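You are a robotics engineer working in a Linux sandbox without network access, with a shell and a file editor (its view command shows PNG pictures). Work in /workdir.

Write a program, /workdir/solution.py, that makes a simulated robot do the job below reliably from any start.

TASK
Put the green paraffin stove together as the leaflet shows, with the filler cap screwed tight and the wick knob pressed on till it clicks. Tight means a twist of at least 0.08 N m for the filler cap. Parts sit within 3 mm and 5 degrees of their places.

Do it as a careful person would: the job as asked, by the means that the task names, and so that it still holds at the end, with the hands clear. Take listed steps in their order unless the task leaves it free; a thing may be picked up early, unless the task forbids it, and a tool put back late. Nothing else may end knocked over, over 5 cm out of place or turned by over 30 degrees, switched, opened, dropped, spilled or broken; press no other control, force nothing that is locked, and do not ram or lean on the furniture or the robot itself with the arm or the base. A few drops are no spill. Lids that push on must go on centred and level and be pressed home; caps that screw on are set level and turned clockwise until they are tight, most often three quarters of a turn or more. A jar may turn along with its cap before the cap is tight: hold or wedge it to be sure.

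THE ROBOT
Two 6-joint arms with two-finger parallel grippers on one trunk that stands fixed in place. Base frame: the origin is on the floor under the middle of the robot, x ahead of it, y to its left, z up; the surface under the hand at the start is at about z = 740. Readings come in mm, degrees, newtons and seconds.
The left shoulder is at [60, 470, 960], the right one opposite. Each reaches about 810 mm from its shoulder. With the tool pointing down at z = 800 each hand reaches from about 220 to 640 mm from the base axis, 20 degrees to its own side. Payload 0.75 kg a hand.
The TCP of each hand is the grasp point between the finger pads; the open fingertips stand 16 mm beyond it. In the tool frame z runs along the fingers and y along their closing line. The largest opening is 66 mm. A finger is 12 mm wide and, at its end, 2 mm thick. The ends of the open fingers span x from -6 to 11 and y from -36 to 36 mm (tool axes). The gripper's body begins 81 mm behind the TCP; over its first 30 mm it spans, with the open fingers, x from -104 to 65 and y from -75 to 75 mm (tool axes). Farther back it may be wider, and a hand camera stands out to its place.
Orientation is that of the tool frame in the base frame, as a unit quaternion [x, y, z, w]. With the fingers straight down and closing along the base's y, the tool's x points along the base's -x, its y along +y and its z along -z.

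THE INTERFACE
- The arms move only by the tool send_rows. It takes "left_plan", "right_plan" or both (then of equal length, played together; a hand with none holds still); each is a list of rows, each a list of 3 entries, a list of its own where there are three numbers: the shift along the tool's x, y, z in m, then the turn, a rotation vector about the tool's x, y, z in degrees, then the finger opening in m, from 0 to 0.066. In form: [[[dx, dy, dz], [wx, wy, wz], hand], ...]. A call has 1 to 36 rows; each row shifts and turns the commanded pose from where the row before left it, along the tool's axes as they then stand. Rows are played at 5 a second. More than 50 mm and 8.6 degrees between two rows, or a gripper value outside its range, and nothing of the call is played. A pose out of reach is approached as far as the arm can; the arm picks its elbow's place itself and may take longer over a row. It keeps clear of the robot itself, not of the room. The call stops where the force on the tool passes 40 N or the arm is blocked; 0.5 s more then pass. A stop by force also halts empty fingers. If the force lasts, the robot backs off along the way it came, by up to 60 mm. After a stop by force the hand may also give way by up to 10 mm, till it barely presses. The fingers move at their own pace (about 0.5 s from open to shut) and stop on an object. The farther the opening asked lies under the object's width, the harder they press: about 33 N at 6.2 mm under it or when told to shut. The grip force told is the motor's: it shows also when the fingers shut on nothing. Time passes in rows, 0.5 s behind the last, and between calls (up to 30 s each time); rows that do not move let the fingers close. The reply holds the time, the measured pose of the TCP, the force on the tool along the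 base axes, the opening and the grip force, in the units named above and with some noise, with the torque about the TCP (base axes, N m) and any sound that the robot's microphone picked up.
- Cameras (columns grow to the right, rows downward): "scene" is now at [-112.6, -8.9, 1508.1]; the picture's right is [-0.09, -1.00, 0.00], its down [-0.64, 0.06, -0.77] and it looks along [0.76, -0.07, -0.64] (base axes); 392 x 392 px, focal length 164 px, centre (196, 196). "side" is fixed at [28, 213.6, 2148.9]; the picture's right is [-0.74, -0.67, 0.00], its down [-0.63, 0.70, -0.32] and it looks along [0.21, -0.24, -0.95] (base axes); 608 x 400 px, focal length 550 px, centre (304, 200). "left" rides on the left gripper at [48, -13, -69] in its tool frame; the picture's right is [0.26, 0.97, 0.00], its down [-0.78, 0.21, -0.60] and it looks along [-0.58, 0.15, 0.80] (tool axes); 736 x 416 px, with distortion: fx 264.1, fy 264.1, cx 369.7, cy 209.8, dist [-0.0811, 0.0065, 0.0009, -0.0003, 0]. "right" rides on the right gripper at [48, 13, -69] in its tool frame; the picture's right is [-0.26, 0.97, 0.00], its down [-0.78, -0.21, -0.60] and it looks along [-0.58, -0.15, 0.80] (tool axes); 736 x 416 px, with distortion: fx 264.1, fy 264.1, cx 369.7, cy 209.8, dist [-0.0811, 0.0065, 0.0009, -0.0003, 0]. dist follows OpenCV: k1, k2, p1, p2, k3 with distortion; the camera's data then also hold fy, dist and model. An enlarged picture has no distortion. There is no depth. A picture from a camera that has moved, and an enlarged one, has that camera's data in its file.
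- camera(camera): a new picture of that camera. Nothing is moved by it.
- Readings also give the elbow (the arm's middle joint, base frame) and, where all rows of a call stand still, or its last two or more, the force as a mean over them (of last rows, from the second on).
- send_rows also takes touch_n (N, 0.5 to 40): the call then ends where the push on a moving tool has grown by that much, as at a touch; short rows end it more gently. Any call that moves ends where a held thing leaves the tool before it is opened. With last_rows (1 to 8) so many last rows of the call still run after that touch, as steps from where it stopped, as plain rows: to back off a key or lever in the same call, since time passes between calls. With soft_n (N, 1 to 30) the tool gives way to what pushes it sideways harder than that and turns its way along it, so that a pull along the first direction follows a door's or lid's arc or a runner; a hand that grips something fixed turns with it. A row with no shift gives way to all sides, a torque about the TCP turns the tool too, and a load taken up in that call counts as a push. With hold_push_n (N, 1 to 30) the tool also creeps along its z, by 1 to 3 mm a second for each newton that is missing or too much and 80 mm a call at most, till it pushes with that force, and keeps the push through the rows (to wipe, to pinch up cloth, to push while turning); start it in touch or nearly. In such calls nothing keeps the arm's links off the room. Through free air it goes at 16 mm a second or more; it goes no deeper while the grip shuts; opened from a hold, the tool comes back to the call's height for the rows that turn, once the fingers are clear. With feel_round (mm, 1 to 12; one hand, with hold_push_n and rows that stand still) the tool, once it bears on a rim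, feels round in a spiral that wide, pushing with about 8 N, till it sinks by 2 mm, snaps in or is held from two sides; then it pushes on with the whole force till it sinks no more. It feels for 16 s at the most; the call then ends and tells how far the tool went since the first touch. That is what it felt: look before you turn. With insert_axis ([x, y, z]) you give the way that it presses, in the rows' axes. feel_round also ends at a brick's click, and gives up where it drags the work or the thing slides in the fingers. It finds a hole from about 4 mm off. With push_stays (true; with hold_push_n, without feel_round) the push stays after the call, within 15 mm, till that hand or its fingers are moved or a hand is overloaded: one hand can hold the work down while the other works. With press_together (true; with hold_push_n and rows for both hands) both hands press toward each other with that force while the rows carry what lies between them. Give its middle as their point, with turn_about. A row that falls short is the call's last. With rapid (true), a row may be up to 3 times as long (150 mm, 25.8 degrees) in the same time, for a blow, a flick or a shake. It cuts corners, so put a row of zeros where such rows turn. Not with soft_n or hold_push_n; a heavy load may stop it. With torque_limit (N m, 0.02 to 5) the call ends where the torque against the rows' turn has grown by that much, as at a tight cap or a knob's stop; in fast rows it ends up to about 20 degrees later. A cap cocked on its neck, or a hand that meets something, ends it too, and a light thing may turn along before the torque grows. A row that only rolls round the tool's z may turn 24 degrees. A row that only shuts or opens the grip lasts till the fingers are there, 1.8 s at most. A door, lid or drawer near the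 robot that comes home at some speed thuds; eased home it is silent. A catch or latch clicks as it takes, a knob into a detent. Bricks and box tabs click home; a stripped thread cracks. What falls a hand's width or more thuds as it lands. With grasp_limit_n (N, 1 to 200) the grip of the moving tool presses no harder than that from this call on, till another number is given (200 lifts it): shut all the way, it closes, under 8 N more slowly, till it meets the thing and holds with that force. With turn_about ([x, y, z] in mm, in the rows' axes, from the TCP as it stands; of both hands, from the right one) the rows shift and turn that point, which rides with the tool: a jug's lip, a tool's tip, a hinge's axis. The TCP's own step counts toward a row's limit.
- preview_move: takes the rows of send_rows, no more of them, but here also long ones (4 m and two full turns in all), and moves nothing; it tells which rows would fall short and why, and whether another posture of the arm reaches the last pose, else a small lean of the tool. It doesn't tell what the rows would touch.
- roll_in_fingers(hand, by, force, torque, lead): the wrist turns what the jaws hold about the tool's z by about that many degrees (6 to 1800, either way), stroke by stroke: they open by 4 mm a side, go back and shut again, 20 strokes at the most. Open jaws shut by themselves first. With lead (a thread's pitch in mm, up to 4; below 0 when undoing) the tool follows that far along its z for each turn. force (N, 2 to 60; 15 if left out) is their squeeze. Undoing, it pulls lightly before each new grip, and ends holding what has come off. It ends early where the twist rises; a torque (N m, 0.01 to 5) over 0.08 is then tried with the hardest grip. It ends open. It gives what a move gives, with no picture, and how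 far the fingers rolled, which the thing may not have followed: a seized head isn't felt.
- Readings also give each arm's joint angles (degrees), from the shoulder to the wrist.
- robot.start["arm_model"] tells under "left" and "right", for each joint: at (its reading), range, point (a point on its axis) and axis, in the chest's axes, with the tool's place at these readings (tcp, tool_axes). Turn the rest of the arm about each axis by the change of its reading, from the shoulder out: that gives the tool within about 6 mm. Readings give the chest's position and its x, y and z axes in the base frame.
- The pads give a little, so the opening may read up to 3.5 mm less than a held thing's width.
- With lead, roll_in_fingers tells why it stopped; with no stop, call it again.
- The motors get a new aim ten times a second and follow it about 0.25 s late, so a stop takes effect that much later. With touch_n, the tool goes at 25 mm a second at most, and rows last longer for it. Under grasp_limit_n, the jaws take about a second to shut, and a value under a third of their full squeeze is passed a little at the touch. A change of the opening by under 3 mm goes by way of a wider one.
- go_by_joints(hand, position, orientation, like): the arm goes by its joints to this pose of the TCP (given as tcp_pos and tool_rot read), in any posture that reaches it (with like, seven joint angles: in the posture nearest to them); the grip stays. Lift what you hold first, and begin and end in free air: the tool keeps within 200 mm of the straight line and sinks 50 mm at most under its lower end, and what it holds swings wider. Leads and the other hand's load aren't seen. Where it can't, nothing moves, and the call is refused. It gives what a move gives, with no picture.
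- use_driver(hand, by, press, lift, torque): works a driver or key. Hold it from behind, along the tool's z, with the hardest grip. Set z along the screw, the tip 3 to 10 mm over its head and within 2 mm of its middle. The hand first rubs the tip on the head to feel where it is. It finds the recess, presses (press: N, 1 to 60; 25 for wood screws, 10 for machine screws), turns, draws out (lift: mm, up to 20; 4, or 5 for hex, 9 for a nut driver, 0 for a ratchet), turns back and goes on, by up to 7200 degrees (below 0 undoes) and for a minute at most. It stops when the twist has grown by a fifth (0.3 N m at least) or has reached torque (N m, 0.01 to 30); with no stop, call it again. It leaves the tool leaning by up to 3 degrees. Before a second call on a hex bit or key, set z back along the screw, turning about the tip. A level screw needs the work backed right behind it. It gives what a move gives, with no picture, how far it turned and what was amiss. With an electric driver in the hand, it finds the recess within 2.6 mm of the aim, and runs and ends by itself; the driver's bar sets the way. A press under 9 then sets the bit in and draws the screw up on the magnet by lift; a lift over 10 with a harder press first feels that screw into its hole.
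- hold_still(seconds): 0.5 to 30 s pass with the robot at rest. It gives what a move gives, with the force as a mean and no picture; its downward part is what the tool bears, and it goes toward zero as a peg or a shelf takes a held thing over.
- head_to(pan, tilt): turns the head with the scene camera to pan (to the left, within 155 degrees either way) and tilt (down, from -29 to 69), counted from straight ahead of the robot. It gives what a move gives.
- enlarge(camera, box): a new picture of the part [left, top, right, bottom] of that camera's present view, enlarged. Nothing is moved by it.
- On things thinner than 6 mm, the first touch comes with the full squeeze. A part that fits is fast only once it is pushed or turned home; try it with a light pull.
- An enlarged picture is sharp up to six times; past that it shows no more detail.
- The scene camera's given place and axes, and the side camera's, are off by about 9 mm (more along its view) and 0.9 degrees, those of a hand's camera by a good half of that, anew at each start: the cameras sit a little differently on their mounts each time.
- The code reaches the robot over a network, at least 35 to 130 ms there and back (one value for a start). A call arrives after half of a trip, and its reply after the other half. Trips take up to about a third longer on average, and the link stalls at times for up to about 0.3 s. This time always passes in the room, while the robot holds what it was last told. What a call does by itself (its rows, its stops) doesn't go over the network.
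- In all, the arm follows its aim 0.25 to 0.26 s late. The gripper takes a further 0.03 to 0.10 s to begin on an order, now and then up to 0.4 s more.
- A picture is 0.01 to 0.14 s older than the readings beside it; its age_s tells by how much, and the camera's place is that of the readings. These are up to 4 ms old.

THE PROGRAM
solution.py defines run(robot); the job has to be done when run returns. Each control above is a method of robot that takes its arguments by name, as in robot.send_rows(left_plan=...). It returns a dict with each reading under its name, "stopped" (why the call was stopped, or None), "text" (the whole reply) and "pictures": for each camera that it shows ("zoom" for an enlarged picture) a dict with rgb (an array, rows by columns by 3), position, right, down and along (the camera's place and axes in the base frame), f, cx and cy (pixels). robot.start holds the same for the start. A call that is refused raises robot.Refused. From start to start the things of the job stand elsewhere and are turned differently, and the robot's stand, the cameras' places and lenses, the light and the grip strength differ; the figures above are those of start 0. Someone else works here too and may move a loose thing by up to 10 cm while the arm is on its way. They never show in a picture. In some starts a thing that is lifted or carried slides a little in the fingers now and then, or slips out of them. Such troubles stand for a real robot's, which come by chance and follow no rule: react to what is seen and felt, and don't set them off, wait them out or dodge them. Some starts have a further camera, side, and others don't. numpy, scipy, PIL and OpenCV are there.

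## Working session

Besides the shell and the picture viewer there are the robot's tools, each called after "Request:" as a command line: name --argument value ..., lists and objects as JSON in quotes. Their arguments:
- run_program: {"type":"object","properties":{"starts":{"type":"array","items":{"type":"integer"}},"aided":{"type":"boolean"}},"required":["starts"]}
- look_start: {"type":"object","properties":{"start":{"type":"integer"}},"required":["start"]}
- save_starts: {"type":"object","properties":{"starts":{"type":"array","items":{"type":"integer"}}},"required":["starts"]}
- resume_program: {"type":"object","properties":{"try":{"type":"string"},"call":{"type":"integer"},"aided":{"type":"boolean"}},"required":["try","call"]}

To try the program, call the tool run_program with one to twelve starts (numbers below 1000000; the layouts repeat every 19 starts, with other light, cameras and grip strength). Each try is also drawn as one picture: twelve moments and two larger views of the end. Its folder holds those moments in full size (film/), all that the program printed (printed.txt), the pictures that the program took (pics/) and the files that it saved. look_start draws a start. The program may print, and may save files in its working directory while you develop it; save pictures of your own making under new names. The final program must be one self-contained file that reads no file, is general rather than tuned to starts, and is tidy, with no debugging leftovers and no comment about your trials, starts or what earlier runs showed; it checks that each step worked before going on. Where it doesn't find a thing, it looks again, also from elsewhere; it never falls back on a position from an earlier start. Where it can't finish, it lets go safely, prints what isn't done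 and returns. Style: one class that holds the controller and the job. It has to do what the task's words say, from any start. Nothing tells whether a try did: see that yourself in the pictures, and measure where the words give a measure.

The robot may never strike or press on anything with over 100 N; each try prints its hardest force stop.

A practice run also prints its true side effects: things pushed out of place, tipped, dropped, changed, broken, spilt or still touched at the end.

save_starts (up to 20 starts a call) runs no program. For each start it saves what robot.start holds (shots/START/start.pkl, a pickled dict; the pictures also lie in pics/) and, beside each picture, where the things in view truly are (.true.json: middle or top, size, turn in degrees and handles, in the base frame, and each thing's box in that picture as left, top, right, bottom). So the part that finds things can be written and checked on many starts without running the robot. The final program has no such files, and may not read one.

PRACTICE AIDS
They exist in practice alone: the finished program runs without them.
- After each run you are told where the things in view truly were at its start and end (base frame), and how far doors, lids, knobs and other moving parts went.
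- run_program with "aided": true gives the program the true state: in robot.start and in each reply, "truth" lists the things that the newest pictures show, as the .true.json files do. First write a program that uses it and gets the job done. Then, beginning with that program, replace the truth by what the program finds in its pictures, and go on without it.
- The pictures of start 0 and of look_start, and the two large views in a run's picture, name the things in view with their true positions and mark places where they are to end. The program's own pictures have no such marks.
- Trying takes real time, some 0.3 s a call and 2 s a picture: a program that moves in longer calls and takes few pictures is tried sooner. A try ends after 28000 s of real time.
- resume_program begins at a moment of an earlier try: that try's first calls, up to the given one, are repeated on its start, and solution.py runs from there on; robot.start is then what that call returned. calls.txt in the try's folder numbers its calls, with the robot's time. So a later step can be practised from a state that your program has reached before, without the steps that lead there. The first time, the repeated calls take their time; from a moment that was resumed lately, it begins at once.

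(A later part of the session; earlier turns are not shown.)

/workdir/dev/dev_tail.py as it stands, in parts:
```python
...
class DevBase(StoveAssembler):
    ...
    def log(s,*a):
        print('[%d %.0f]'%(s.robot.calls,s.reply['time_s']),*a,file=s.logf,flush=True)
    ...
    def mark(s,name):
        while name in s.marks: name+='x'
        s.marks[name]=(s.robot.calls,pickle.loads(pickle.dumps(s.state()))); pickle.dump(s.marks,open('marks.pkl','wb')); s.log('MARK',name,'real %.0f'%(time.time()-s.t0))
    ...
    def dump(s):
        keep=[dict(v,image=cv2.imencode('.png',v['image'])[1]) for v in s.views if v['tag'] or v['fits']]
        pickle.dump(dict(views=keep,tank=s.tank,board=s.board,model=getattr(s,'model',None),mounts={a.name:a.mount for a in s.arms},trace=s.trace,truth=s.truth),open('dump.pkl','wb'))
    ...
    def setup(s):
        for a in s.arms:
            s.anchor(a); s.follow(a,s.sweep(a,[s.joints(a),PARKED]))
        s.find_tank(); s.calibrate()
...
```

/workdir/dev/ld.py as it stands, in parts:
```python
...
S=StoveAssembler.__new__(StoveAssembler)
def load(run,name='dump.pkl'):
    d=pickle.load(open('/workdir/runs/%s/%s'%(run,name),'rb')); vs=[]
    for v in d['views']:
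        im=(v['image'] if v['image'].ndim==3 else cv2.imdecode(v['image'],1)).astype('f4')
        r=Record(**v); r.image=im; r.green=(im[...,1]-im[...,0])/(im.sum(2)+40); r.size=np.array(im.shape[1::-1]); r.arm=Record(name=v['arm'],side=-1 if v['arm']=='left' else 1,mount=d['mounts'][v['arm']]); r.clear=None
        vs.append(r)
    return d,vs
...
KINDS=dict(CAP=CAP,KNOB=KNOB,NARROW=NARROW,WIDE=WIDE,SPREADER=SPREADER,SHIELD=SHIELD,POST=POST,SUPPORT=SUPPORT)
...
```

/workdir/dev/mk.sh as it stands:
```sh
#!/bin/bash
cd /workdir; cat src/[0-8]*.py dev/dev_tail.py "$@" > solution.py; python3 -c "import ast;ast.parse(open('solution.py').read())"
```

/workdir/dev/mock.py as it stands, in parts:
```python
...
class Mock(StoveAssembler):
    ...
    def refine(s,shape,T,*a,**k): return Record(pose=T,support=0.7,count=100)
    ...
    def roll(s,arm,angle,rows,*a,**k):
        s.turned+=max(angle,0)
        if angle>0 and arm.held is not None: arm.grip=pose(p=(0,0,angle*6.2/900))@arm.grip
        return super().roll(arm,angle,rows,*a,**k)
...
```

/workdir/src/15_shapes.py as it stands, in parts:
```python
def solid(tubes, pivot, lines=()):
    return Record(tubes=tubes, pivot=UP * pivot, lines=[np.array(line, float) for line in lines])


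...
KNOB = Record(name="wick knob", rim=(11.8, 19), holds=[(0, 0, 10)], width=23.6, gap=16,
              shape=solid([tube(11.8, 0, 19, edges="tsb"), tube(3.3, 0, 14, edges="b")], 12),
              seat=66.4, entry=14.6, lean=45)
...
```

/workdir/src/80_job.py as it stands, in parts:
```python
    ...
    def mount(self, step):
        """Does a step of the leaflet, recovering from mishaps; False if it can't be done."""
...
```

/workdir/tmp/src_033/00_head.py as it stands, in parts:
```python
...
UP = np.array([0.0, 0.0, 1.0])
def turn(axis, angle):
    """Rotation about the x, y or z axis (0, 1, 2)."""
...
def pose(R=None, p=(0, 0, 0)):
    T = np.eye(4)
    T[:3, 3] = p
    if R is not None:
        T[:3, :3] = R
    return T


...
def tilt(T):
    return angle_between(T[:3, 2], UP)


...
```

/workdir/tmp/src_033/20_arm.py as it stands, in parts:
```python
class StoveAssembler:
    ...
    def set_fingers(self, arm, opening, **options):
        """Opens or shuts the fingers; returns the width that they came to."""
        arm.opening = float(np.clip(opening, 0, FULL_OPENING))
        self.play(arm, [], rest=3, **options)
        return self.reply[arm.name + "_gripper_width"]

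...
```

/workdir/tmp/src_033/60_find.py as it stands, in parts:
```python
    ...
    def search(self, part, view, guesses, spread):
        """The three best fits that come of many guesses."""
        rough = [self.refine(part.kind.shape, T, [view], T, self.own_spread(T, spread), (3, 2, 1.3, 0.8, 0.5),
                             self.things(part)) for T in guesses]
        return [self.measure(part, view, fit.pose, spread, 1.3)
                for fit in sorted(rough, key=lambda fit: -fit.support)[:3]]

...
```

View /workdir/tmp/a.png

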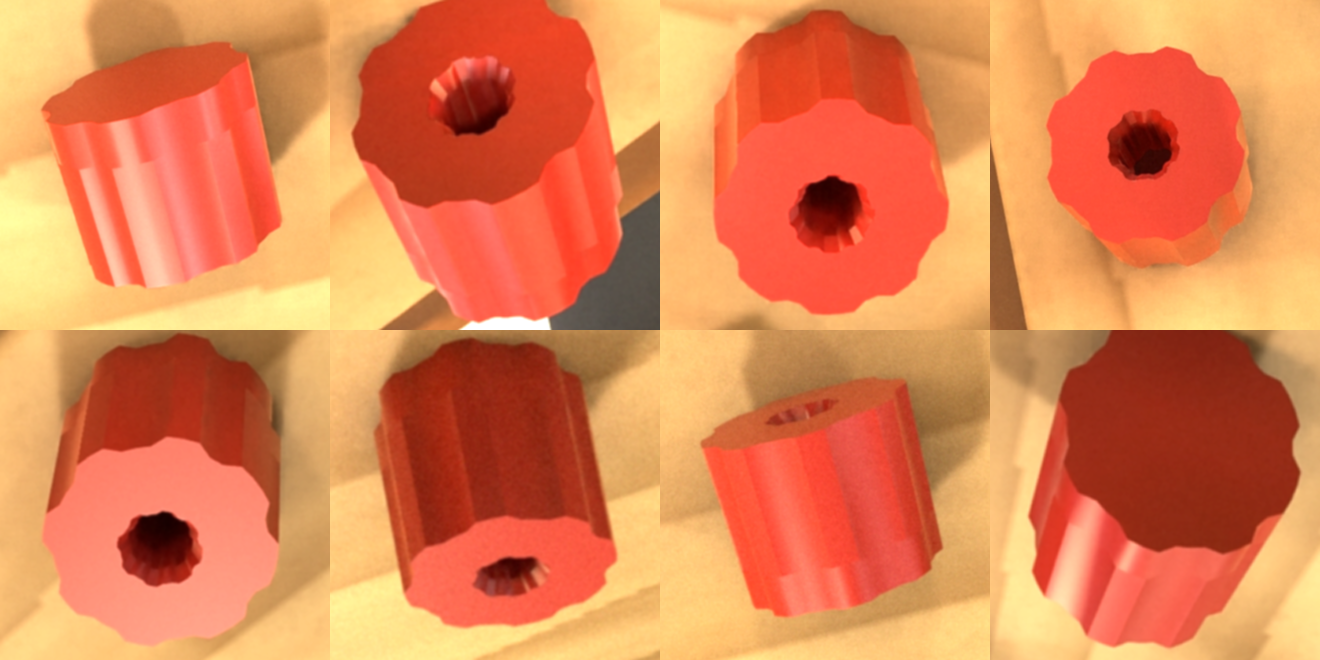

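```bash
cd /workdir; sed -i 's/tube(3.3, 0, 14, edges="b")/tube(4.15, 0, 14, edges="b")/' src/15_shapes.py; cat > tmp/k5.py <<'E'
exec(open('/workdir/dev/ld.py').read())
import os,time
res={'CAP':[],'KNOB':[]}; t0=time.time()
for f in sorted(glob.glob('/workdir/runs/0[23]*/dump.pkl'),reverse=True):
    run=f.split('/')[-2]
    if run[:3] in('034','035'): continue
    if time.time()-t0>100: break
    d=pickle.load(open(f,'rb'))
    for v in d['views']:
        for ft in v['fits']:
            if ft['name'] in res and not isinstance(ft['spread'],str) and ft['spread'][0]==3 and tilt(ft['pose'])<5:
                im=cv2.imdecode(v['image'],1).astype('f4'); r=Record(**v); r.image=im; r.size=np.array(im.shape[1::-1]); r.arm=Record(name=v['arm']); r.clear=None
                k=KINDS[ft['name']]; E=ft['pose']@pose(turn(1,180),UP*k.rim[1])
                b=S.refine(solid(k.shape.tubes[1:],0),E,[r],E,[0.5]*6,(1,0.6)); res[ft['name']].append((round(float(b.support),2),b.count,run,v['n']))
for k,v in res.items(): print(k,len(v),sorted(v)[-5:])
E
python3 tmp/k5.py
```

```text
CAP 68 [(0.04, 38, '022_start43', 76), (0.04, 38, '022_start43', 76), (0.04, 38, '026_start204', 78), (0.05, 38, '026_start205', 114), (0.07, 38, '023_start22', 105)]
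KNOB 58 [(0.03, 28, '026_start203', 227), (0.03, 28, '030_start45', 251), (0.04, 28, '022_start51', 286), (0.04, 28, '026_start204', 220), (0.05, 28, '023_start30', 176)]
```

```bash
cd /workdir; cp -r src tmp/src_036; cat src/*.py > solution.py; python3 -c "import ast;ast.parse(open('solution.py').read())"; awk 'length>120' solution.py | wc -l; grep -nE "open\(|pickle|dbg|truth|TODO" solution.py; python3 -m pyflakes solution.py 2>&1 | head; wc -l solution.py; (OMP_NUM_THREADS=1 timeout 280 python3 dev/mock.py 0 1 2 3 4 5 6 7 8 9 > tmp/m1.txt 2>&1 &); OMP_NUM_THREADS=1 timeout 280 python3 dev/mock.py 10 11 12 13 14 15 16 17 18 > tmp/m2.txt 2>&1; sleep 10; cat tmp/m1.txt tmp/m2.txt | cut -c1-260
```

```text
0
python3.13: No module named pyflakes
1702 solution.py
0 [425. -30.] 558s 381calls 84pics cpu15 cap:r0/12(e68) knob:r15/12(e78) narr:l20/8(e51) wide:l25/10(e61) spre:r10/4(e52) shie:r15/5(e67) post:r20/6(e46) post:r15/5(e46) post:r0/3(e66) supp:l20/6(e36)
1 [425.  20.] 599s 401calls 88pics cpu18 cap:r10/11* cap:r0/3(e48) knob:r5/5(e47) narr:l10/4(e52) wide:l15/7(e61) spre:r20/7(e52) shie:r25/6(e66) post:r30/11(e47) post:r25/10(e44) post:r0/3(e48) supp:l10/5(e50)
2 [475. 170.] 660s 453calls 96pics cpu36 cap:l0/5(e93) knob:r20/11* knob:l10/6(e53) narr:l0/3(e65) wide:l20/5(e91) spre:l20/5(e88) shie:r30/7* shie:l0/3(e67) post:l35/10(e87) post:r0/3* post:l0/3(e84) post:r40/15(e49) supp:l0/4(e72)
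3 [425.  70.] 694s 460calls 96pics cpu40 cap:r0/3* cap:l0/4(e81) knob:r15/8(e47) narr:l10/4(e69) wide:l5/4(e61) spre:r30/11(e51) shie:r35/10(e64) post:r5/4* post:l15/5(e51) post:r0/3* post:l0/3(e76) post:r10/4(e47) supp:l0/4(e59)
4 [425. 120.] 679s 468calls 96pics cpu45 cap:r25/8* cap:l0/4(e93) knob:r25/16(e47) narr:l0/3(e68) wide:l0/3(e68) spre:l20/7(e90) shie:l25/6(e98) post:r0/3* post:l10/4(e55) post:r0/3* post:l0/3(e87) post:r25/6(e56) supp:l0/4(e73)
5 [425. 120.] 710s 489calls 100pics cpu50 cap:l20/33* cap:l0/3(e93) knob:l10/6(e55) narr:l0/3(e68) wide:l0/3(e68) spre:l20/6(e90) shie:r0/4* shie:l0/3(e70) post:r0/3* post:l10/4(e55) post:r0/3* post:l0/3(e87) post:r25/6(e56) supp:l0/3(e73)
6 [425.  20.] 573s 386calls 84pics cpu18 cap:l0/4(e66) knob:r40/38(e48) narr:l10/4(e52) wide:l15/8(e61) spre:r20/9(e52) shie:r25/6(e66) post:r30/11(e47) post:r25/10(e44) post:r0/3(e48) supp:l10/6(e50)
7 [525. 170.] 778s 528calls 108pics cpu40 cap:l10/4* cap:l0/3(e82) knob:r30/13* knob:l20/7(e53) narr:l20/6(e78) wide:l10/4(e64) spre:r15/16* spre:l15/5(e69) shie:r45/29* shie:l35/12(e96) post:l40/16(e80) post:r5/4* post:l5/4(e76) post:r15/5* post:l10/4(e56) su
10 [525.  20.] 651s 432calls 92pics cpu37 cap:r30/9* cap:l0/4(e30) knob:r25/7(e47) narr:l25/9(e47) wide:l30/11(e57) spre:r35/12(e48) shie:r35/9(e56) post:r45/17(e36) post:r15/5* post:l10/4(e48) post:r20/6(e54) supp:l30/12(e46)
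11 [425. -30.] 550s 377calls 84pics cpu14 cap:r0/3(e68) knob:r5/19(e64) narr:r20/5(e72) wide:l25/10(e61) spre:r10/4(e52) shie:r15/5(e67) post:r20/6(e46) post:r15/5(e46) post:r0/3(e66) supp:l30/11(e44)
12 [475.  20.] 612s 402calls 88pics cpu26 cap:r5/4* cap:l0/8(e53) knob:r15/10(e47) narr:l20/6(e55) wide:l25/7(e64) spre:l20/6(e51) shie:r30/8(e63) post:r40/14(e49) post:r35/12(e50) post:r10/4(e51) supp:l20/8(e48)
13 [475. 170.] 713s 478calls 100pics cpu42 cap:r5/9* cap:l0/3(e93) knob:r5/4* knob:l10/4(e54) narr:l20/5(e91) wide:l0/3(e66) spre:r25/6* spre:l0/3(e62) shie:l35/11(e104) post:l35/10(e87) post:r0/3* post:l0/3(e84) post:r40/15(e49) supp:l0/3(e72)
14 [425. 120.] 778s 519calls 104pics cpu55 cap:r0/3* cap:l0/3(e93) knob:r30/15(e56) narr:l25/6(e98) wide:l0/3(e68) spre:r10/5* spre:l0/3(e65) shie:r0/3* shie:l0/3(e69) post:r0/3* post:l10/4(e55) post:r0/3* post:l0/3(e87) post:r25/6(e56) supp:l0/3(e73)
15 [475. 120.] 727s 485calls 100pics cpu45 cap:r5/4* cap:l0/4(e83) knob:r35/13(e48) narr:l20/6(e81) wide:l5/4(e61) spre:l10/4(e65) shie:r30/8* shie:l0/4(e66) post:r0/3* post:l15/5(e47) post:r0/3* post:l0/3(e75) post:r30/10(e51) supp:l0/3(e60)
16 [475. 120.] 779s 510calls 104pics cpu49 cap:r0/3* cap:l0/3(e83) knob:r35/10(e48) narr:l0/3(e51) wide:l5/4(e61) spre:r25/8* spre:l15/5(e72) shie:r35/10* shie:l0/5(e66) post:r0/3* post:l15/5(e47) post:r0/3* post:l0/3(e75) post:r30/10(e51) supp:l0/3(e60)
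```

Request:
run_program --starts '[500,501,502,503,504,505,506,507,508,509,510,511]' --aided false

```text
start 500: the program ran to its end; ended at 961 s after 641 calls; force stops 0; side effects: none; picture: runs/036_start500/film.png
truly, at the start (base frame, mm): narrow burner sleeve middle [285.0, 190.0, 791.0], turned 35.0 degrees; wide burner sleeve middle [297.0, 333.0, 789.0], turned -170.0 degrees; flame spreader middle [534.0, -281.0, 764.0], turned -120.0 degrees; heat shield middle [525.0, -185.0, 791.0], turned -90.0 degrees; stove post middle [330.0, -295.0, 808.0], turned -90.0 degrees; stove post middle [385.0, -295.0, 808.0], turned -90.0 degrees; stove post middle [440.0, -295.0, 808.0], turned -90.0 degrees; pot support middle [529.0, 326.0, 763.0], turned 172.0 degrees; filler cap middle [277.0, 13.0, 759.0], turned 131.0 degrees; wick knob middle [582.0, 10.0, 761.0], turned 70.0 degrees; stove tank middle [425.0, 20.0, 796.0], turned -90.0 degrees; stove work board middle [445.0, 20.0, 756.0], turned -90.0 degrees; stove leaflet middle [757.0, 3.0, 873.0], turned -91.0 degrees
truly, at the end (base frame, mm): narrow burner sleeve middle [425.0, 21.0, 865.0], turned 28.0 degrees; wide burner sleeve middle [425.0, 20.0, 863.0], turned -39.0 degrees; flame spreader middle [425.0, 21.0, 908.0], turned 150.0 degrees; heat shield middle [425.0, 20.0, 857.0], turned -70.0 degrees; stove post middle [389.0, -42.0, 868.0], turned -72.0 degrees; stove post middle [389.0, 83.0, 868.0], turned 88.0 degrees; stove post middle [497.0, 20.0, 868.0], turned 77.0 degrees; pot support middle [426.0, 20.0, 923.0], turned 149.0 degrees; filler cap middle [343.0, 21.0, 823.0], turned -116.0 degrees; wick knob middle [466.0, -52.0, 828.0], turned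 -27.0 degrees
The filler cap is tight at 0.10 N m.
The wick knob is pressed home; its click was heard.
The stove is assembled.

start 501: the program ran to its end; ended at 1242 s after 910 calls; force stops 0; side effects: none; picture: runs/036_start501/film.png
truly, at the start (base frame, mm): narrow burner sleeve middle [677.0, 289.0, 791.0], turned 17.0 degrees; wide burner sleeve middle [405.0, 430.0, 789.0], turned 18.0 degrees; flame spreader middle [552.0, -67.0, 764.0], turned -98.0 degrees; heat shield middle [666.0, -33.0, 791.0], turned 108.0 degrees; stove post middle [430.0, -145.0, 808.0], turned -90.0 degrees; stove post middle [485.0, -145.0, 808.0], turned -90.0 degrees; stove post middle [540.0, -145.0, 808.0], turned -90.0 degrees; pot support middle [562.0, 469.0, 763.0], turned 165.0 degrees; filler cap middle [388.0, -26.0, 759.0], turned -122.0 degrees; wick knob middle [647.0, -135.0, 761.0], turned 178.0 degrees; stove tank middle [525.0, 170.0, 796.0], turned -90.0 degrees; stove work board middle [545.0, 170.0, 756.0], turned -90.0 degrees
truly, at the end (base frame, mm): narrow burner sleeve middle [524.0, 170.0, 865.0], turned -2.0 degrees; wide burner sleeve middle [524.0, 170.0, 863.0], turned -6.0 degrees; flame spreader middle [525.0, 170.0, 908.0], turned -76.0 degrees; heat shield middle [524.0, 170.0, 857.0], turned 119.0 degrees; stove post middle [595.0, 169.0, 868.0], turned -47.0 degrees; stove post middle [489.0, 233.0, 868.0], turned -62.0 degrees; stove post middle [486.0, 108.0, 868.0], turned -48.0 degrees; pot support middle [525.0, 170.0, 923.0], turned 149.0 degrees; filler cap middle [442.0, 172.0, 823.0], turned -160.0 degrees; wick knob middle [563.0, 97.0, 828.0], turned -170.0 degrees
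The filler cap is tight at 0.22 N m.
The wick knob is pressed home; its click was heard.
The stove is assembled.

start 502: the program ran to its end; ended at 1068 s after 773 calls; force stops 0; side effects: none; picture: runs/036_start502/film.png
truly, at the start (base frame, mm): narrow burner sleeve middle [358.0, 290.0, 791.0], turned -5.0 degrees; wide burner sleeve middle [292.0, 369.0, 789.0], turned 167.0 degrees; flame spreader middle [338.0, -128.0, 764.0], turned 63.0 degrees; heat shield middle [528.0, -151.0, 791.0], turned -65.0 degrees; stove post middle [330.0, -195.0, 808.0], turned -90.0 degrees; stove post middle [385.0, -195.0, 808.0], turned -90.0 degrees; stove post middle [440.0, -195.0, 808.0], turned -90.0 degrees; pot support middle [518.0, 348.0, 763.0], turned 16.0 degrees; filler cap middle [295.0, -62.0, 759.0], turned -57.0 degrees; wick knob middle [291.0, 49.0, 761.0], turned 179.0 degrees; stove tank middle [425.0, 120.0, 796.0], turned -90.0 degrees; stove work board middle [445.0, 120.0, 756.0], turned -90.0 degrees
truly, at the end (base frame, mm): narrow burner sleeve middle [424.0, 121.0, 865.0], turned -11.0 degrees; wide burner sleeve middle [424.0, 121.0, 863.0], turned 148.0 degrees; flame spreader middle [424.0, 121.0, 908.0], turned 86.0 degrees; heat shield middle [424.0, 121.0, 857.0], turned -38.0 degrees; stove post middle [389.0, 183.0, 868.0], turned -55.0 degrees; stove post middle [388.0, 59.0, 868.0], turned -66.0 degrees; stove post middle [496.0, 120.0, 868.0], turned -30.0 degrees; pot support middle [424.0, 121.0, 923.0], turned 30.0 degrees; filler cap middle [342.0, 122.0, 823.0], turned 98.0 degrees; wick knob middle [465.0, 49.0, 828.0], turned 131.0 degrees
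The filler cap is tight at 0.26 N m.
The wick knob is pressed home; its click was heard.
heat shield: the heat shield is no longer where it was seen
The stove is assembled.

start 503: the program ran to its end; ended at 886 s after 683 calls; force stops 0; side effects: none; picture: runs/036_start503/film.png
truly, at the start (base frame, mm): narrow burner sleeve middle [624.0, 293.0, 791.0], turned -159.0 degrees; wide burner sleeve middle [380.0, 487.0, 789.0], turned 125.0 degrees; flame spreader middle [329.0, -66.0, 764.0], turned -84.0 degrees; heat shield middle [594.0, 40.0, 791.0], turned 178.0 degrees; stove post middle [380.0, -45.0, 808.0], turned -90.0 degrees; stove post middle [435.0, -45.0, 808.0], turned -90.0 degrees; stove post middle [490.0, -45.0, 808.0], turned -90.0 degrees; pot support middle [562.0, 568.0, 763.0], turned 26.0 degrees; filler cap middle [624.0, 219.0, 759.0], turned 110.0 degrees; wick knob middle [330.0, 105.0, 761.0], turned 39.0 degrees; stove tank middle [475.0, 270.0, 796.0], turned -90.0 degrees; stove work board middle [495.0, 270.0, 756.0], turned -90.0 degrees
truly, at the end (base frame, mm): narrow burner sleeve middle [473.0, 270.0, 865.0], turned -172.0 degrees; wide burner sleeve middle [474.0, 269.0, 863.0], turned 111.0 degrees; flame spreader middle [473.0, 270.0, 908.0], turned -80.0 degrees; heat shield middle [473.0, 269.0, 857.0], turned -178.0 degrees; stove post middle [546.0, 268.0, 868.0], turned -51.0 degrees; stove post middle [439.0, 333.0, 868.0], turned -62.0 degrees; stove post middle [436.0, 208.0, 868.0], turned -75.0 degrees; pot support middle [475.0, 270.0, 923.0], turned 29.0 degrees; filler cap middle [392.0, 272.0, 823.0], turned 19.0 degrees; wick knob middle [514.0, 197.0, 828.0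], turned 56.0 degrees; stove tank middle [474.0, 270.0, 796.0], turned -91.0 degrees
The filler cap is tight at 0.17 N m.
The wick knob is pressed home; its click was heard.
wide sleeve: the wide sleeve is no longer where it was seen
The stove is assembled.

start 504: the program ran to its end; ended at 1045 s after 736 calls; force stops 0; side effects: none; picture: runs/036_start504/film.png
truly, at the start (base frame, mm): narrow burner sleeve middle [410.0, 200.0, 791.0], turned 145.0 degrees; wide burner sleeve middle [435.0, 324.0, 789.0], turned 170.0 degrees; flame spreader middle [445.0, -229.0, 764.0], turned -158.0 degrees; heat shield middle [658.0, -284.0, 791.0], turned -122.0 degrees; stove post middle [430.0, -295.0, 808.0], turned -90.0 degrees; stove post middle [485.0, -295.0, 808.0], turned -90.0 degrees; stove post middle [540.0, -295.0, 808.0], turned -90.0 degrees; pot support middle [594.0, 339.0, 763.0], turned -16.0 degrees; filler cap middle [634.0, -137.0, 759.0], turned 124.0 degrees; wick knob middle [379.0, 2.0, 761.0], turned -84.0 degrees; stove tank middle [525.0, 20.0, 796.0], turned -90.0 degrees; stove work board middle [545.0, 20.0, 756.0], turned -90.0 degrees
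truly, at the end (base frame, mm): narrow burner sleeve middle [526.0, 21.0, 865.0], turned 119.0 degrees; wide burner sleeve middle [526.0, 21.0, 863.0], turned -6.0 degrees; flame spreader middle [526.0, 21.0, 908.0], turned -6.0 degrees; heat shield middle [525.0, 21.0, 857.0], turned -103.0 degrees; stove post middle [597.0, 19.0, 869.0], turned 47.0 degrees; stove post middle [491.0, 84.0, 868.0], turned -50.0 degrees; stove post middle [488.0, -41.0, 868.0], turned -63.0 degrees; pot support middle [525.0, 21.0, 923.0], turned -92.0 degrees; filler cap middle [444.0, 23.0, 823.0], turned -69.0 degrees; wick knob middle [565.0, -52.0, 828.0], turned -103.0 degrees
The filler cap is tight at 0.18 N m.
The wick knob is pressed home; its click was heard.
The stove is assembled.

start 505: the program ran to its end; ended at 879 s after 653 calls; force stops 0; side effects: none; picture: runs/036_start505/film.png
truly, at the start (base frame, mm): narrow burner sleeve middle [284.0, 130.0, 791.0], turned 26.0 degrees; wide burner sleeve middle [332.0, 262.0, 789.0], turned -13.0 degrees; flame spreader middle [377.0, -211.0, 764.0], turned -39.0 degrees; heat shield middle [571.0, -317.0, 791.0], turned -105.0 degrees; stove post middle [330.0, -345.0, 808.0], turned -90.0 degrees; stove post middle [385.0, -345.0, 808.0], turned -90.0 degrees; stove post middle [440.0, -345.0, 808.0], turned -90.0 degrees; pot support middle [503.0, 295.0, 763.0], turned 67.0 degrees; filler cap middle [303.0, -236.0, 759.0], turned -142.0 degrees; wick knob middle [478.0, -331.0, 761.0], turned -73.0 degrees; stove tank middle [425.0, -30.0, 796.0], turned -90.0 degrees; stove work board middle [445.0, -30.0, 756.0], turned -90.0 degrees
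truly, at the end (base frame, mm): narrow burner sleeve middle [425.0, -29.0, 865.0], turned 8.0 degrees; wide burner sleeve middle [425.0, -30.0, 863.0], turned -176.0 degrees; flame spreader middle [426.0, -29.0, 908.0], turned -21.0 degrees; heat shield middle [425.0, -29.0, 857.0], turned -69.0 degrees; stove post middle [389.0, -92.0, 868.0], turned -67.0 degrees; stove post middle [389.0, 33.0, 868.0], turned -57.0 degrees; stove post middle [497.0, -30.0, 868.0], turned -68.0 degrees; pot support middle [426.0, -30.0, 923.0], turned -90.0 degrees; filler cap middle [343.0, -29.0, 823.0], turned 20.0 degrees; wick knob middle [466.0, -102.0, 828.0], turned 150.0 degrees
The filler cap is tight at 0.19 N m.
The wick knob is pressed home; its click was heard.
The stove is assembled.

start 506: the program ran to its end; ended at 915 s after 677 calls; force stops 0; side effects: none; picture: runs/036_start506/film.png
truly, at the start (base frame, mm): narrow burner sleeve middle [380.0, 190.0, 791.0], turned 83.0 degrees; wide burner sleeve middle [517.0, 179.0, 789.0], turned -97.0 degrees; flame spreader middle [326.0, 55.0, 764.0], turned 91.0 degrees; heat shield middle [547.0, -159.0, 791.0], turned -172.0 degrees; stove post middle [380.0, -295.0, 808.0], turned -90.0 degrees; stove post middle [435.0, -295.0, 808.0], turned -90.0 degrees; stove post middle [490.0, -295.0, 808.0], turned -90.0 degrees; pot support middle [589.0, 328.0, 763.0], turned 91.0 degrees; filler cap middle [448.0, -154.0, 759.0], turned 106.0 degrees; wick knob middle [435.0, -258.0, 761.0], turned -79.0 degrees; stove tank middle [475.0, 20.0, 796.0], turned -90.0 degrees; stove work board middle [495.0, 20.0, 756.0], turned -90.0 degrees
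truly, at the end (base frame, mm): narrow burner sleeve middle [475.0, 19.0, 865.0], turned 69.0 degrees; wide burner sleeve middle [474.0, 19.0, 863.0], turned -111.0 degrees; flame spreader middle [475.0, 18.0, 908.0], turned 107.0 degrees; heat shield middle [475.0, 20.0, 857.0], turned -157.0 degrees; stove post middle [546.0, 16.0, 868.0], turned 64.0 degrees; stove post middle [442.0, 83.0, 869.0], turned 77.0 degrees; stove post middle [436.0, -42.0, 868.0], turned -64.0 degrees; pot support middle [476.0, 19.0, 924.0], turned 147.0 degrees; filler cap middle [393.0, 22.0, 823.0], turned -160.0 degrees; wick knob middle [514.0, -55.0, 828.0], turned 59.0 degrees
truly, parts that move: yellow box inner wall turns from 90 (shut) to 0 (open) degrees: 0 at the start, 0 to 0 on the way, 0 at the end; yellow box front wall turns from 90 (shut) to 0 (open) degrees: -0 at the start, -0 to -0 on the way, -0 at the end
The filler cap is tight at 0.18 N m.
The wick knob is pressed home; its click was heard.
The stove is assembled.

start 507: the program ran to its end; ended at 1072 s after 784 calls; force stops 0; side effects: none; picture: runs/036_start507/film.png
truly, at the start (base frame, mm): narrow burner sleeve middle [643.0, 220.0, 791.0], turned 52.0 degrees; wide burner sleeve middle [350.0, 337.0, 789.0], turned 69.0 degrees; flame spreader middle [621.0, -143.0, 764.0], turned 176.0 degrees; heat shield middle [557.0, -31.0, 791.0], turned -11.0 degrees; stove post middle [380.0, -145.0, 808.0], turned -90.0 degrees; stove post middle [435.0, -145.0, 808.0], turned -90.0 degrees; stove post middle [490.0, -145.0, 808.0], turned -90.0 degrees; pot support middle [540.0, 518.0, 763.0], turned 147.0 degrees; filler cap middle [371.0, -184.0, 759.0], turned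 -31.0 degrees; wick knob middle [570.0, -186.0, 761.0], turned 1.0 degrees; stove tank middle [475.0, 170.0, 796.0], turned -90.0 degrees; stove work board middle [495.0, 170.0, 756.0], turned -90.0 degrees
truly, at the end (base frame, mm): narrow burner sleeve middle [475.0, 171.0, 865.0], turned 38.0 degrees; wide burner sleeve middle [475.0, 170.0, 863.0], turned 62.0 degrees; flame spreader middle [475.0, 171.0, 908.0], turned -107.0 degrees; heat shield middle [475.0, 171.0, 857.0], turned 20.0 degrees; stove post middle [546.0, 169.0, 868.0], turned -62.0 degrees; stove post middle [437.0, 110.0, 868.0], turned 40.0 degrees; stove post middle [441.0, 234.0, 868.0], turned -63.0 degrees; pot support middle [474.0, 170.0, 923.0], turned 148.0 degrees; filler cap middle [393.0, 173.0, 823.0], turned -165.0 degrees; wick knob middle [514.0, 97.0, 828.0], turned 46.0 degrees
The filler cap is tight at 0.20 N m.
The wick knob is pressed home; its click was heard.
The stove is assembled.

start 508: the program ran to its end; ended at 1227 s after 872 calls; force stops 0; side effects: none; picture: runs/036_start508/film.png
truly, at the start (base frame, mm): narrow burner sleeve middle [572.0, 66.0, 791.0], turned 67.0 degrees; wide burner sleeve middle [355.0, 418.0, 789.0], turned 35.0 degrees; flame spreader middle [531.0, -91.0, 764.0], turned 157.0 degrees; heat shield middle [551.0, -195.0, 791.0], turned 103.0 degrees; stove post middle [330.0, -195.0, 808.0], turned -90.0 degrees; stove post middle [385.0, -195.0, 808.0], turned -90.0 degrees; stove post middle [440.0, -195.0, 808.0], turned -90.0 degrees; pot support middle [510.0, 347.0, 763.0], turned 2.0 degrees; filler cap middle [306.0, -89.0, 759.0], turned -80.0 degrees; wick knob middle [595.0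, -48.0, 761.0], turned 51.0 degrees; stove tank middle [425.0, 120.0, 796.0], turned -90.0 degrees; stove work board middle [445.0, 120.0, 756.0], turned -90.0 degrees
truly, at the end (base frame, mm): narrow burner sleeve middle [425.0, 121.0, 865.0], turned 59.0 degrees; wide burner sleeve middle [425.0, 121.0, 863.0], turned 4.0 degrees; flame spreader middle [425.0, 120.0, 908.0], turned -149.0 degrees; heat shield middle [425.0, 121.0, 857.0], turned 176.0 degrees; stove post middle [497.0, 119.0, 868.0], turned -48.0 degrees; stove post middle [387.0, 60.0, 868.0], turned -77.0 degrees; stove post middle [391.0, 184.0, 869.0], turned -48.0 degrees; pot support middle [424.0, 121.0, 924.0], turned 28.0 degrees; filler cap middle [343.0, 123.0, 823.0], turned 60.0 degrees; wick knob middle [464.0, 48.0, 828.0], turned 67.0 degrees
filler cap: the filler cap is no longer where it was seen
The filler cap is tight at 0.14 N m.
The wick knob is pressed home; its click was heard.
The stove is assembled.

start 509: the program ran to its end; ended at 1164 s after 810 calls; force stops 0; side effects: none; picture: runs/036_start509/film.png
truly, at the start (base frame, mm): narrow burner sleeve middle [424.0, -56.0, 791.0], turned 167.0 degrees; wide burner sleeve middle [362.0, 353.0, 789.0], turned 140.0 degrees; flame spreader middle [345.0, -57.0, 764.0], turned -5.0 degrees; heat shield middle [631.0, -96.0, 791.0], turned 169.0 degrees; stove post middle [380.0, -195.0, 808.0], turned -90.0 degrees; stove post middle [435.0, -195.0, 808.0], turned -90.0 degrees; stove post middle [490.0, -195.0, 808.0], turned -90.0 degrees; pot support middle [538.0, 433.0, 763.0], turned -2.0 degrees; filler cap middle [585.0, -225.0, 759.0], turned -141.0 degrees; wick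 knob middle [520.0, -239.0, 761.0], turned -38.0 degrees; stove tank middle [475.0, 120.0, 796.0], turned -90.0 degrees; stove work board middle [495.0, 120.0, 756.0], turned -90.0 degrees
truly, at the end (base frame, mm): narrow burner sleeve middle [476.0, 120.0, 865.0], turned -176.0 degrees; wide burner sleeve middle [475.0, 120.0, 863.0], turned 129.0 degrees; flame spreader middle [476.0, 120.0, 908.0], turned 12.0 degrees; heat shield middle [475.0, 120.0, 857.0], turned 142.0 degrees; stove post middle [440.0, 183.0, 868.0], turned -57.0 degrees; stove post middle [438.0, 59.0, 868.0], turned -68.0 degrees; stove post middle [547.0, 119.0, 868.0], turned -38.0 degrees; pot support middle [476.0, 120.0, 923.0], turned 29.0 degrees; filler cap middle [393.0, 122.0, 823.0], turned 133.0 degrees; wick knob middle [516.0, 48.0, 828.0], turned -124.0 degrees
The filler cap is tight at 0.08 N m.
The wick knob is pressed home; its click was heard.
The stove is assembled.

start 510: the program ran to its end; ended at 1264 s after 895 calls; force stops 0; side effects: none; picture: runs/036_start510/film.png
truly, at the start (base frame, mm): narrow burner sleeve middle [328.0, 205.0, 791.0], turned -179.0 degrees; wide burner sleeve middle [353.0, 433.0, 789.0], turned -114.0 degrees; flame spreader middle [642.0, -158.0, 764.0], turned 76.0 degrees; heat shield middle [625.0, -51.0, 791.0], turned -92.0 degrees; stove post middle [380.0, -195.0, 808.0], turned -90.0 degrees; stove post middle [435.0, -195.0, 808.0], turned -90.0 degrees; stove post middle [490.0, -195.0, 808.0], turned -90.0 degrees; pot support middle [527.0, 418.0, 763.0], turned -119.0 degrees; filler cap middle [345.0, -121.0, 759.0], turned -42.0 degrees; wick knob middle [543.0, -29.0,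 761.0], turned 61.0 degrees; stove tank middle [475.0, 120.0, 796.0], turned -90.0 degrees; stove work board middle [495.0, 120.0, 756.0], turned -90.0 degrees
truly, at the end (base frame, mm): narrow burner sleeve middle [475.0, 120.0, 865.0], turned -160.0 degrees; wide burner sleeve middle [475.0, 120.0, 863.0], turned -150.0 degrees; flame spreader middle [475.0, 120.0, 908.0], turned 129.0 degrees; heat shield middle [474.0, 120.0, 857.0], turned -120.0 degrees; stove post middle [547.0, 120.0, 868.0], turned -38.0 degrees; stove post middle [438.0, 59.0, 868.0], turned -47.0 degrees; stove post middle [439.0, 183.0, 868.0], turned -57.0 degrees; pot support middle [476.0, 120.0, 923.0], turned -91.0 degrees; filler cap middle [393.0, 121.0, 823.0], turned 103.0 degrees; wick knob middle [516.0, 48.0, 828.0], turned 73.0 degrees
filler cap: the filler cap is no longer where it was seen
The filler cap is tight at 0.16 N m.
The wick knob is pressed home; its click was heard.
The stove is assembled.

start 511: the program ran to its end; ended at 1134 s after 809 calls; force stops 0; side effects: none; picture: runs/036_start511/film.png
truly, at the start (base frame, mm): narrow burner sleeve middle [283.0, 228.0, 791.0], turned -93.0 degrees; wide burner sleeve middle [288.0, 358.0, 789.0], turned -113.0 degrees; flame spreader middle [603.0, 138.0, 764.0], turned -25.0 degrees; heat shield middle [552.0, -131.0, 791.0], turned -60.0 degrees; stove post middle [330.0, -195.0, 808.0], turned -90.0 degrees; stove post middle [385.0, -195.0, 808.0], turned -90.0 degrees; stove post middle [440.0, -195.0, 808.0], turned -90.0 degrees; pot support middle [507.0, 406.0, 763.0], turned 22.0 degrees; filler cap middle [293.0, -128.0, 759.0], turned 109.0 degrees; wick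 knob middle [429.0, -91.0, 761.0], turned 156.0 degrees; stove tank middle [425.0, 120.0, 796.0], turned -90.0 degrees; stove work board middle [445.0, 120.0, 756.0], turned -90.0 degrees
truly, at the end (base frame, mm): narrow burner sleeve middle [424.0, 120.0, 865.0], turned -94.0 degrees; wide burner sleeve middle [425.0, 120.0, 863.0], turned -149.0 degrees; flame spreader middle [423.0, 120.0, 908.0], turned -27.0 degrees; heat shield middle [425.0, 119.0, 857.0], turned 29.0 degrees; stove post middle [388.0, 58.0, 868.0], turned -78.0 degrees; stove post middle [389.0, 183.0, 868.0], turned -36.0 degrees; stove post middle [496.0, 119.0, 868.0], turned -25.0 degrees; pot support middle [424.0, 119.0, 923.0], turned 29.0 degrees; filler cap middle [342.0, 121.0, 823.0], turned 67.0 degrees; wick knob middle [465.0, 48.0, 828.0], turned 156.0 degrees
The filler cap is tight at 0.19 N m.
The wick knob is pressed home; its click was heard.
wide sleeve: the wide sleeve doesn't sit right
heat shield: the right arm was stopped: stopped in row 11 (right hand): the held thing left the tool; the commanded pose is now the measured one
The stove is assembled.
```

```bash
cd /workdir; python3 - <<'E'
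import glob,re
for f in sorted(glob.glob('runs/0[23]*/log.txt'))[-60:]:
    L=open(f).read().split('\n')
    for i,l in enumerate(L):
        if 'STROKE True' in l:
            j=i-1; out=[]
            while ' roll ' in L[j] or 'SAID' in L[j]:
                m=re.search(r'roll (-?\d+) q6 (\S+) Mz (\S+)',L[j])
                if m: out.append((m[1],float(m[2]),m[3]))
                elif 'SAID' in L[j]: out.append(('S',0,'S'))
                j-=1
            out=out[::-1][-19:]
            ones=[o for o in out if o[0]=='1']
            print(f.split('/')[1],' '.join((o[2] if o[0] in '1S' else '[%s]'%o[2]) for o in out),'| dq6 %.1f'%(ones[-1][1]-ones[0][1]))
E
```

```text
021_start5 [0.01] S 0.23 0.2 0.19 0.12 0.12 | dq6 -4.4
021_start6 [0.02] S 0.22 0.22 0.22 0.31 0.22 | dq6 -3.9
022_start42 [0.04] [0.23] 0.19 0.19 0.2 0.28 0.09 0.15 0.16 0.18 0.21 0.2 0.19 0.21 0.17 0.18 0.24 | dq6 -13.9
022_start43 0.18 0.2 0.24 0.17 0.15 0.16 0.15 0.14 0.16 0.06 0.09 0.08 0.09 S 0.16 0.22 0.18 0.23 0.14 | dq6 -23.3
022_start44 [0.06] [0.19] 0.24 0.27 0.24 0.26 0.25 0.18 0.16 0.18 0.14 0.2 0.12 0.1 0.23 0.13 0.18 | dq6 -14.2
022_start45 [0.06] S 0.13 0.08 0.12 0.2 0.12 | dq6 -4.3
022_start48 [0.04] S 0.18 0.19 0.11 0.12 0.21 | dq6 -3.9
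022_start51 [0.06] S 0.23 0.22 0.21 0.21 0.24 | dq6 -4.4
022_start52 [0.03] [0.09] S 0.12 0.21 0.1 0.22 0.2 | dq6 -4.1
022_start56 [0.0] S 0.13 0.21 0.28 0.19 0.21 | dq6 3.9
023_start20 [0.05] S 0.17 0.25 0.23 0.29 0.28 | dq6 4.0
023_start22 [0.06] S 0.21 0.17 0.28 0.27 0.18 | dq6 -4.3
023_start27 [0.03] [0.16] 0.07 0.1 0.16 0.13 0.14 0.16 0.16 0.15 0.21 0.19 0.16 0.24 0.15 0.18 0.17 | dq6 -13.8
023_start30 [0.02] S 0.23 0.26 0.21 0.21 0.21 | dq6 4.0
023_start34 [0.07] [0.17] 0.17 0.12 0.16 0.1 0.1 S 0.22 0.24 0.24 0.19 0.33 | dq6 -62.7
023_start36 [-0.04] S 0.17 0.16 0.16 0.26 0.13 | dq6 -4.6
023_start61 [0.08] S 0.2 0.19 0.19 0.18 0.16 | dq6 -4.0
023_start62 [0.05] [0.14] 0.25 0.21 0.23 0.23 0.22 0.19 0.21 0.21 0.17 0.2 0.11 0.22 0.16 0.25 0.23 | dq6 -13.6
026_start105 [-0.01] S 0.24 0.24 0.23 0.22 0.21 | dq6 -3.9
026_start200 [0.0] S 0.08 0.14 0.21 0.23 0.21 | dq6 -3.7
026_start201 [0.05] S 0.22 0.15 0.14 0.04 0.07 S 0.18 0.18 0.11 0.13 0.12 | dq6 15.3
026_start202 [0.01] S 0.25 0.22 0.25 0.21 0.24 | dq6 -4.2
026_start203 [0.07] S 0.18 0.17 0.22 0.18 0.23 | dq6 -3.9
026_start204 [-0.03] S 0.13 0.15 0.22 0.17 0.12 | dq6 -4.0
026_start205 [0.08] [0.22] 0.13 0.17 0.14 0.19 0.22 0.21 0.18 0.22 0.18 0.17 0.19 0.22 0.21 0.24 0.23 | dq6 -13.8
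026_start206 S 0.09 0.16 0.15 0.12 0.18 | dq6 -3.6
026_start207 [0.06] [0.17] 0.24 0.26 0.19 0.2 0.14 0.12 0.18 0.05 0.17 0.24 0.25 0.16 0.2 0.17 0.15 | dq6 -14.3
026_start208 0.11 0.1 0.14 [0.12] 0.14 0.2 0.22 0.1 0.11 0.14 0.21 0.12 0.22 0.15 0.15 0.14 0.27 0.3 0.39 | dq6 71.9
026_start209 S 0.21 0.22 0.25 0.24 0.19 | dq6 4.1
026_start210 [-0.03] [0.12] 0.19 0.24 0.05 0.21 0.16 0.13 0.14 0.13 -0.02 -0.02 S 0.15 0.18 0.22 0.19 0.25 | dq6 26.5
028_start0 [0.02] [0.16] 0.25 0.14 0.24 0.16 0.26 0.21 0.21 0.12 0.26 0.16 0.19 0.2 0.18 0.1 0.11 | dq6 14.5
028_start12 [0.04] S 0.17 0.18 0.14 0.21 0.18 | dq6 -4.1
028_start3 [0.06] S 0.17 0.18 0.2 0.28 0.1 | dq6 -4.3
030_start201 [0.1] 0.03 0.06 0.04 0.05 0.06 S 0.18 0.18 0.18 0.2 0.2 | dq6 41.8
030_start206 [0.08] [0.22] 0.27 0.28 0.13 0.11 0.16 0.17 0.19 0.22 0.15 0.21 0.16 0.2 0.15 0.12 0.11 | dq6 -14.6
030_start310 [0.07] S 0.21 0.26 0.22 0.23 0.22 | dq6 -4.0
030_start45 [0.09] S 0.15 0.14 0.11 0.13 0.1 S 0.15 0.16 0.17 0.28 0.2 | dq6 -36.4
035_start0 [-0.02] S 0.19 0.17 0.26 0.22 0.23 | dq6 3.7
035_start12 [0.05] [0.16] 0.24 0.27 0.23 0.2 0.16 0.17 0.13 0.17 0.17 0.18 0.2 0.19 0.17 0.18 0.15 | dq6 -14.3
035_start3 [0.09] S 0.16 0.33 0.33 0.23 0.3 | dq6 -3.6
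035_start7 0.09 0.04 0.07 [0.2] 0.18 0.19 0.21 0.22 0.23 0.13 0.17 0.11 0.14 0.21 0.2 0.28 0.18 0.18 0.25 | dq6 -72.0
```

View /workdir/runs/036_start511/film.png

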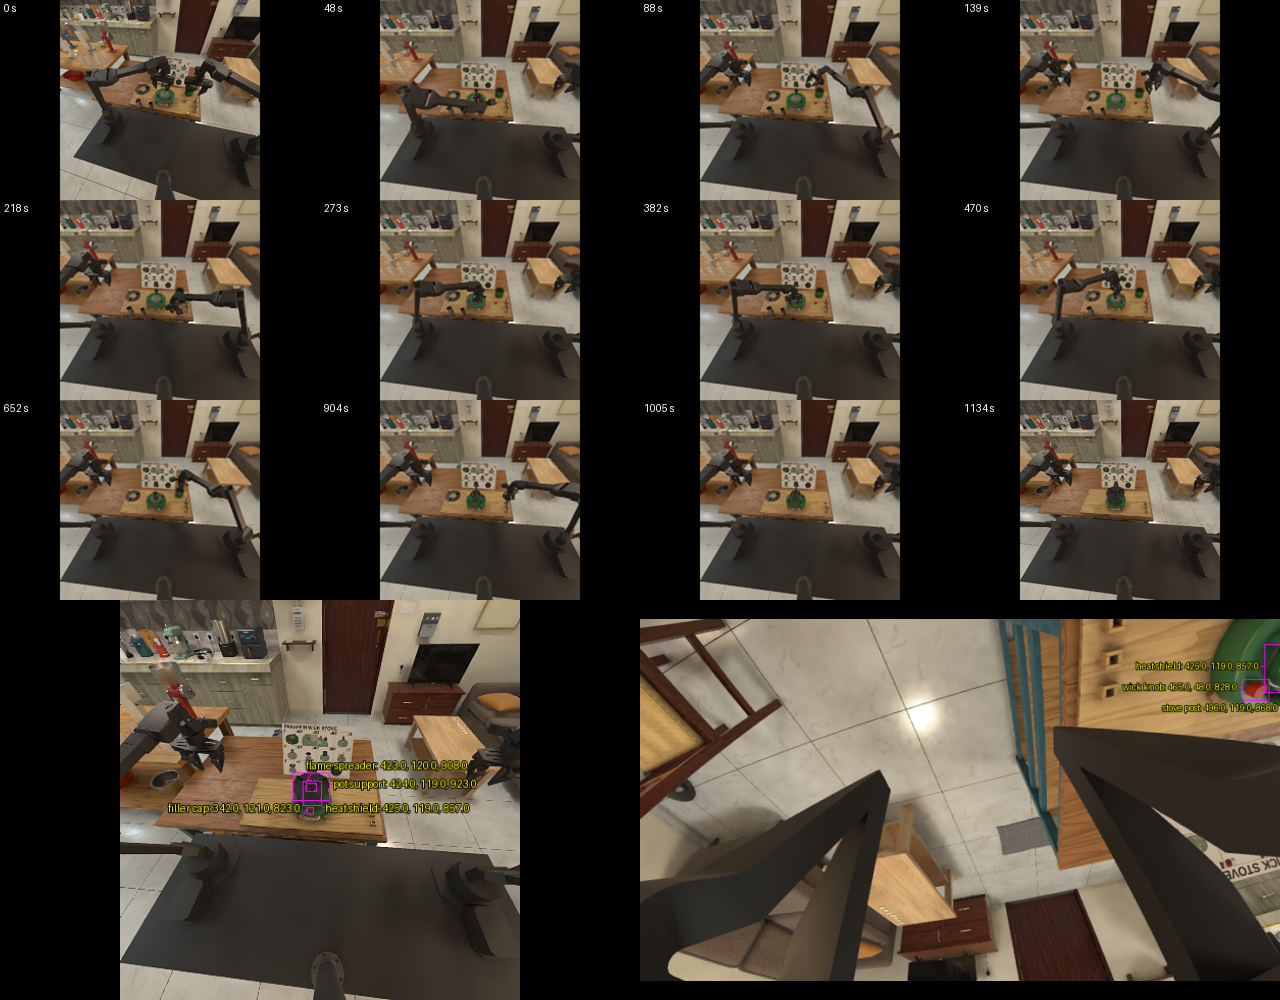

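```bash
cd /workdir; cat > dev/e14.py <<'E'
class Twist(DevBase):
    def screw_on(s,arm):
        super().screw_on(arm); s.mark('tight')
        s.log('MORE same grip',[s.roll(arm,1,0.6) for _ in range(14)])
        s.set_fingers(arm,0,grasp_limit_n=28); s.log('grip',s.reply[arm.name+'_grasp_force'])
        s.log('MORE 28',[s.roll(arm,1,0.6) for _ in range(14)])
        s.log('BACK',[s.roll(arm,-1,0.6) for _ in range(24)])
def run(robot):
    s=Twist(robot)
    try:
        s.setup(); s.mount(0)
    except Exception: print(traceback.format_exc()[-700:]); s.log(traceback.format_exc())
E
dev/mk.sh dev/e14.py
```

```text
(no output)
```

Request:
run_program --starts '[509,500]' --aided true

```text
start 509: the program ran to its end; ended at 456 s after 272 calls; force stops 0; side effects: none; picture: runs/037_start509/film.png
truly, at the start (base frame, mm): narrow burner sleeve middle [424.0, -56.0, 791.0], turned 167.0 degrees; wide burner sleeve middle [362.0, 353.0, 789.0], turned 140.0 degrees; flame spreader middle [345.0, -57.0, 764.0], turned -5.0 degrees; heat shield middle [631.0, -96.0, 791.0], turned 169.0 degrees; stove post middle [380.0, -195.0, 808.0], turned -90.0 degrees; stove post middle [435.0, -195.0, 808.0], turned -90.0 degrees; stove post middle [490.0, -195.0, 808.0], turned -90.0 degrees; pot support middle [538.0, 433.0, 763.0], turned -2.0 degrees; filler cap middle [585.0, -225.0, 759.0], turned -141.0 degrees; wick knob middle [520.0, -239.0, 761.0], turned -38.0 degrees; stove tank middle [475.0, 120.0, 796.0], turned -90.0 degrees; stove work board middle [495.0, 120.0, 756.0], turned -90.0 degrees
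truly, at the end (base frame, mm): narrow burner sleeve middle [424.0, -56.0, 791.0], turned 167.0 degrees; wide burner sleeve middle [362.0, 353.0, 789.0], turned 140.0 degrees; flame spreader middle [345.0, -57.0, 764.0], turned -5.0 degrees; heat shield middle [631.0, -96.0, 791.0], turned 169.0 degrees; stove post middle [380.0, -195.0, 808.0], turned -90.0 degrees; stove post middle [435.0, -195.0, 808.0], turned -90.0 degrees; stove post middle [490.0, -195.0, 808.0], turned -90.0 degrees; pot support middle [538.0, 433.0, 763.0], turned -2.0 degrees; filler cap middle [394.0, 122.0, 823.0], turned 174.0 degrees; wick knob middle [520.0, -239.0, 761.0], turned -38.0 degrees; stove tank middle [476.0, 120.0, 796.0], turned -91.0 degrees; stove work board middle [495.0, 120.0, 756.0], turned -90.0 degrees; stove leaflet middle [829.0, 138.0, 873.0], turned -85.0 degrees
The filler cap is tight at 0.10 N m.

start 500: the program ran to its end; ended at 393 s after 212 calls; force stops 0; side effects: none; picture: runs/037_start500/film.png
truly, at the start (base frame, mm): narrow burner sleeve middle [285.0, 190.0, 791.0], turned 35.0 degrees; wide burner sleeve middle [297.0, 333.0, 789.0], turned -170.0 degrees; flame spreader middle [534.0, -281.0, 764.0], turned -120.0 degrees; heat shield middle [525.0, -185.0, 791.0], turned -90.0 degrees; stove post middle [330.0, -295.0, 808.0], turned -90.0 degrees; stove post middle [385.0, -295.0, 808.0], turned -90.0 degrees; stove post middle [440.0, -295.0, 808.0], turned -90.0 degrees; pot support middle [529.0, 326.0, 763.0], turned 172.0 degrees; filler cap middle [277.0, 13.0, 759.0], turned 131.0 degrees; wick knob middle [582.0, 10.0, 761.0], turned 70.0 degrees; stove tank middle [425.0, 20.0, 796.0],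 turned -90.0 degrees; stove work board middle [445.0, 20.0, 756.0], turned -90.0 degrees; stove leaflet middle [757.0, 3.0, 873.0], turned -91.0 degrees
truly, at the end (base frame, mm): narrow burner sleeve middle [285.0, 190.0, 791.0], turned 35.0 degrees; wide burner sleeve middle [297.0, 333.0, 789.0], turned -170.0 degrees; flame spreader middle [534.0, -281.0, 764.0], turned -120.0 degrees; heat shield middle [525.0, -185.0, 791.0], turned -90.0 degrees; stove post middle [330.0, -295.0, 808.0], turned -90.0 degrees; stove post middle [385.0, -295.0, 808.0], turned -90.0 degrees; stove post middle [440.0, -295.0, 808.0], turned -90.0 degrees; pot support middle [529.0, 326.0, 763.0], turned 172.0 degrees; filler cap middle [344.0, 20.0, 823.0], turned -96.0 degrees; wick knob middle [582.0, 10.0, 761.0], turned 70.0 degrees; stove tank middle [426.0, 18.0, 796.0], turned -91.0 degrees; stove work board middle [445.0, 20.0, 756.0], turned -90.0 degrees; stove leaflet middle [757.0, 3.0, 873.0], turned -91.0 degrees
The filler cap is tight at 0.10 N m.
```

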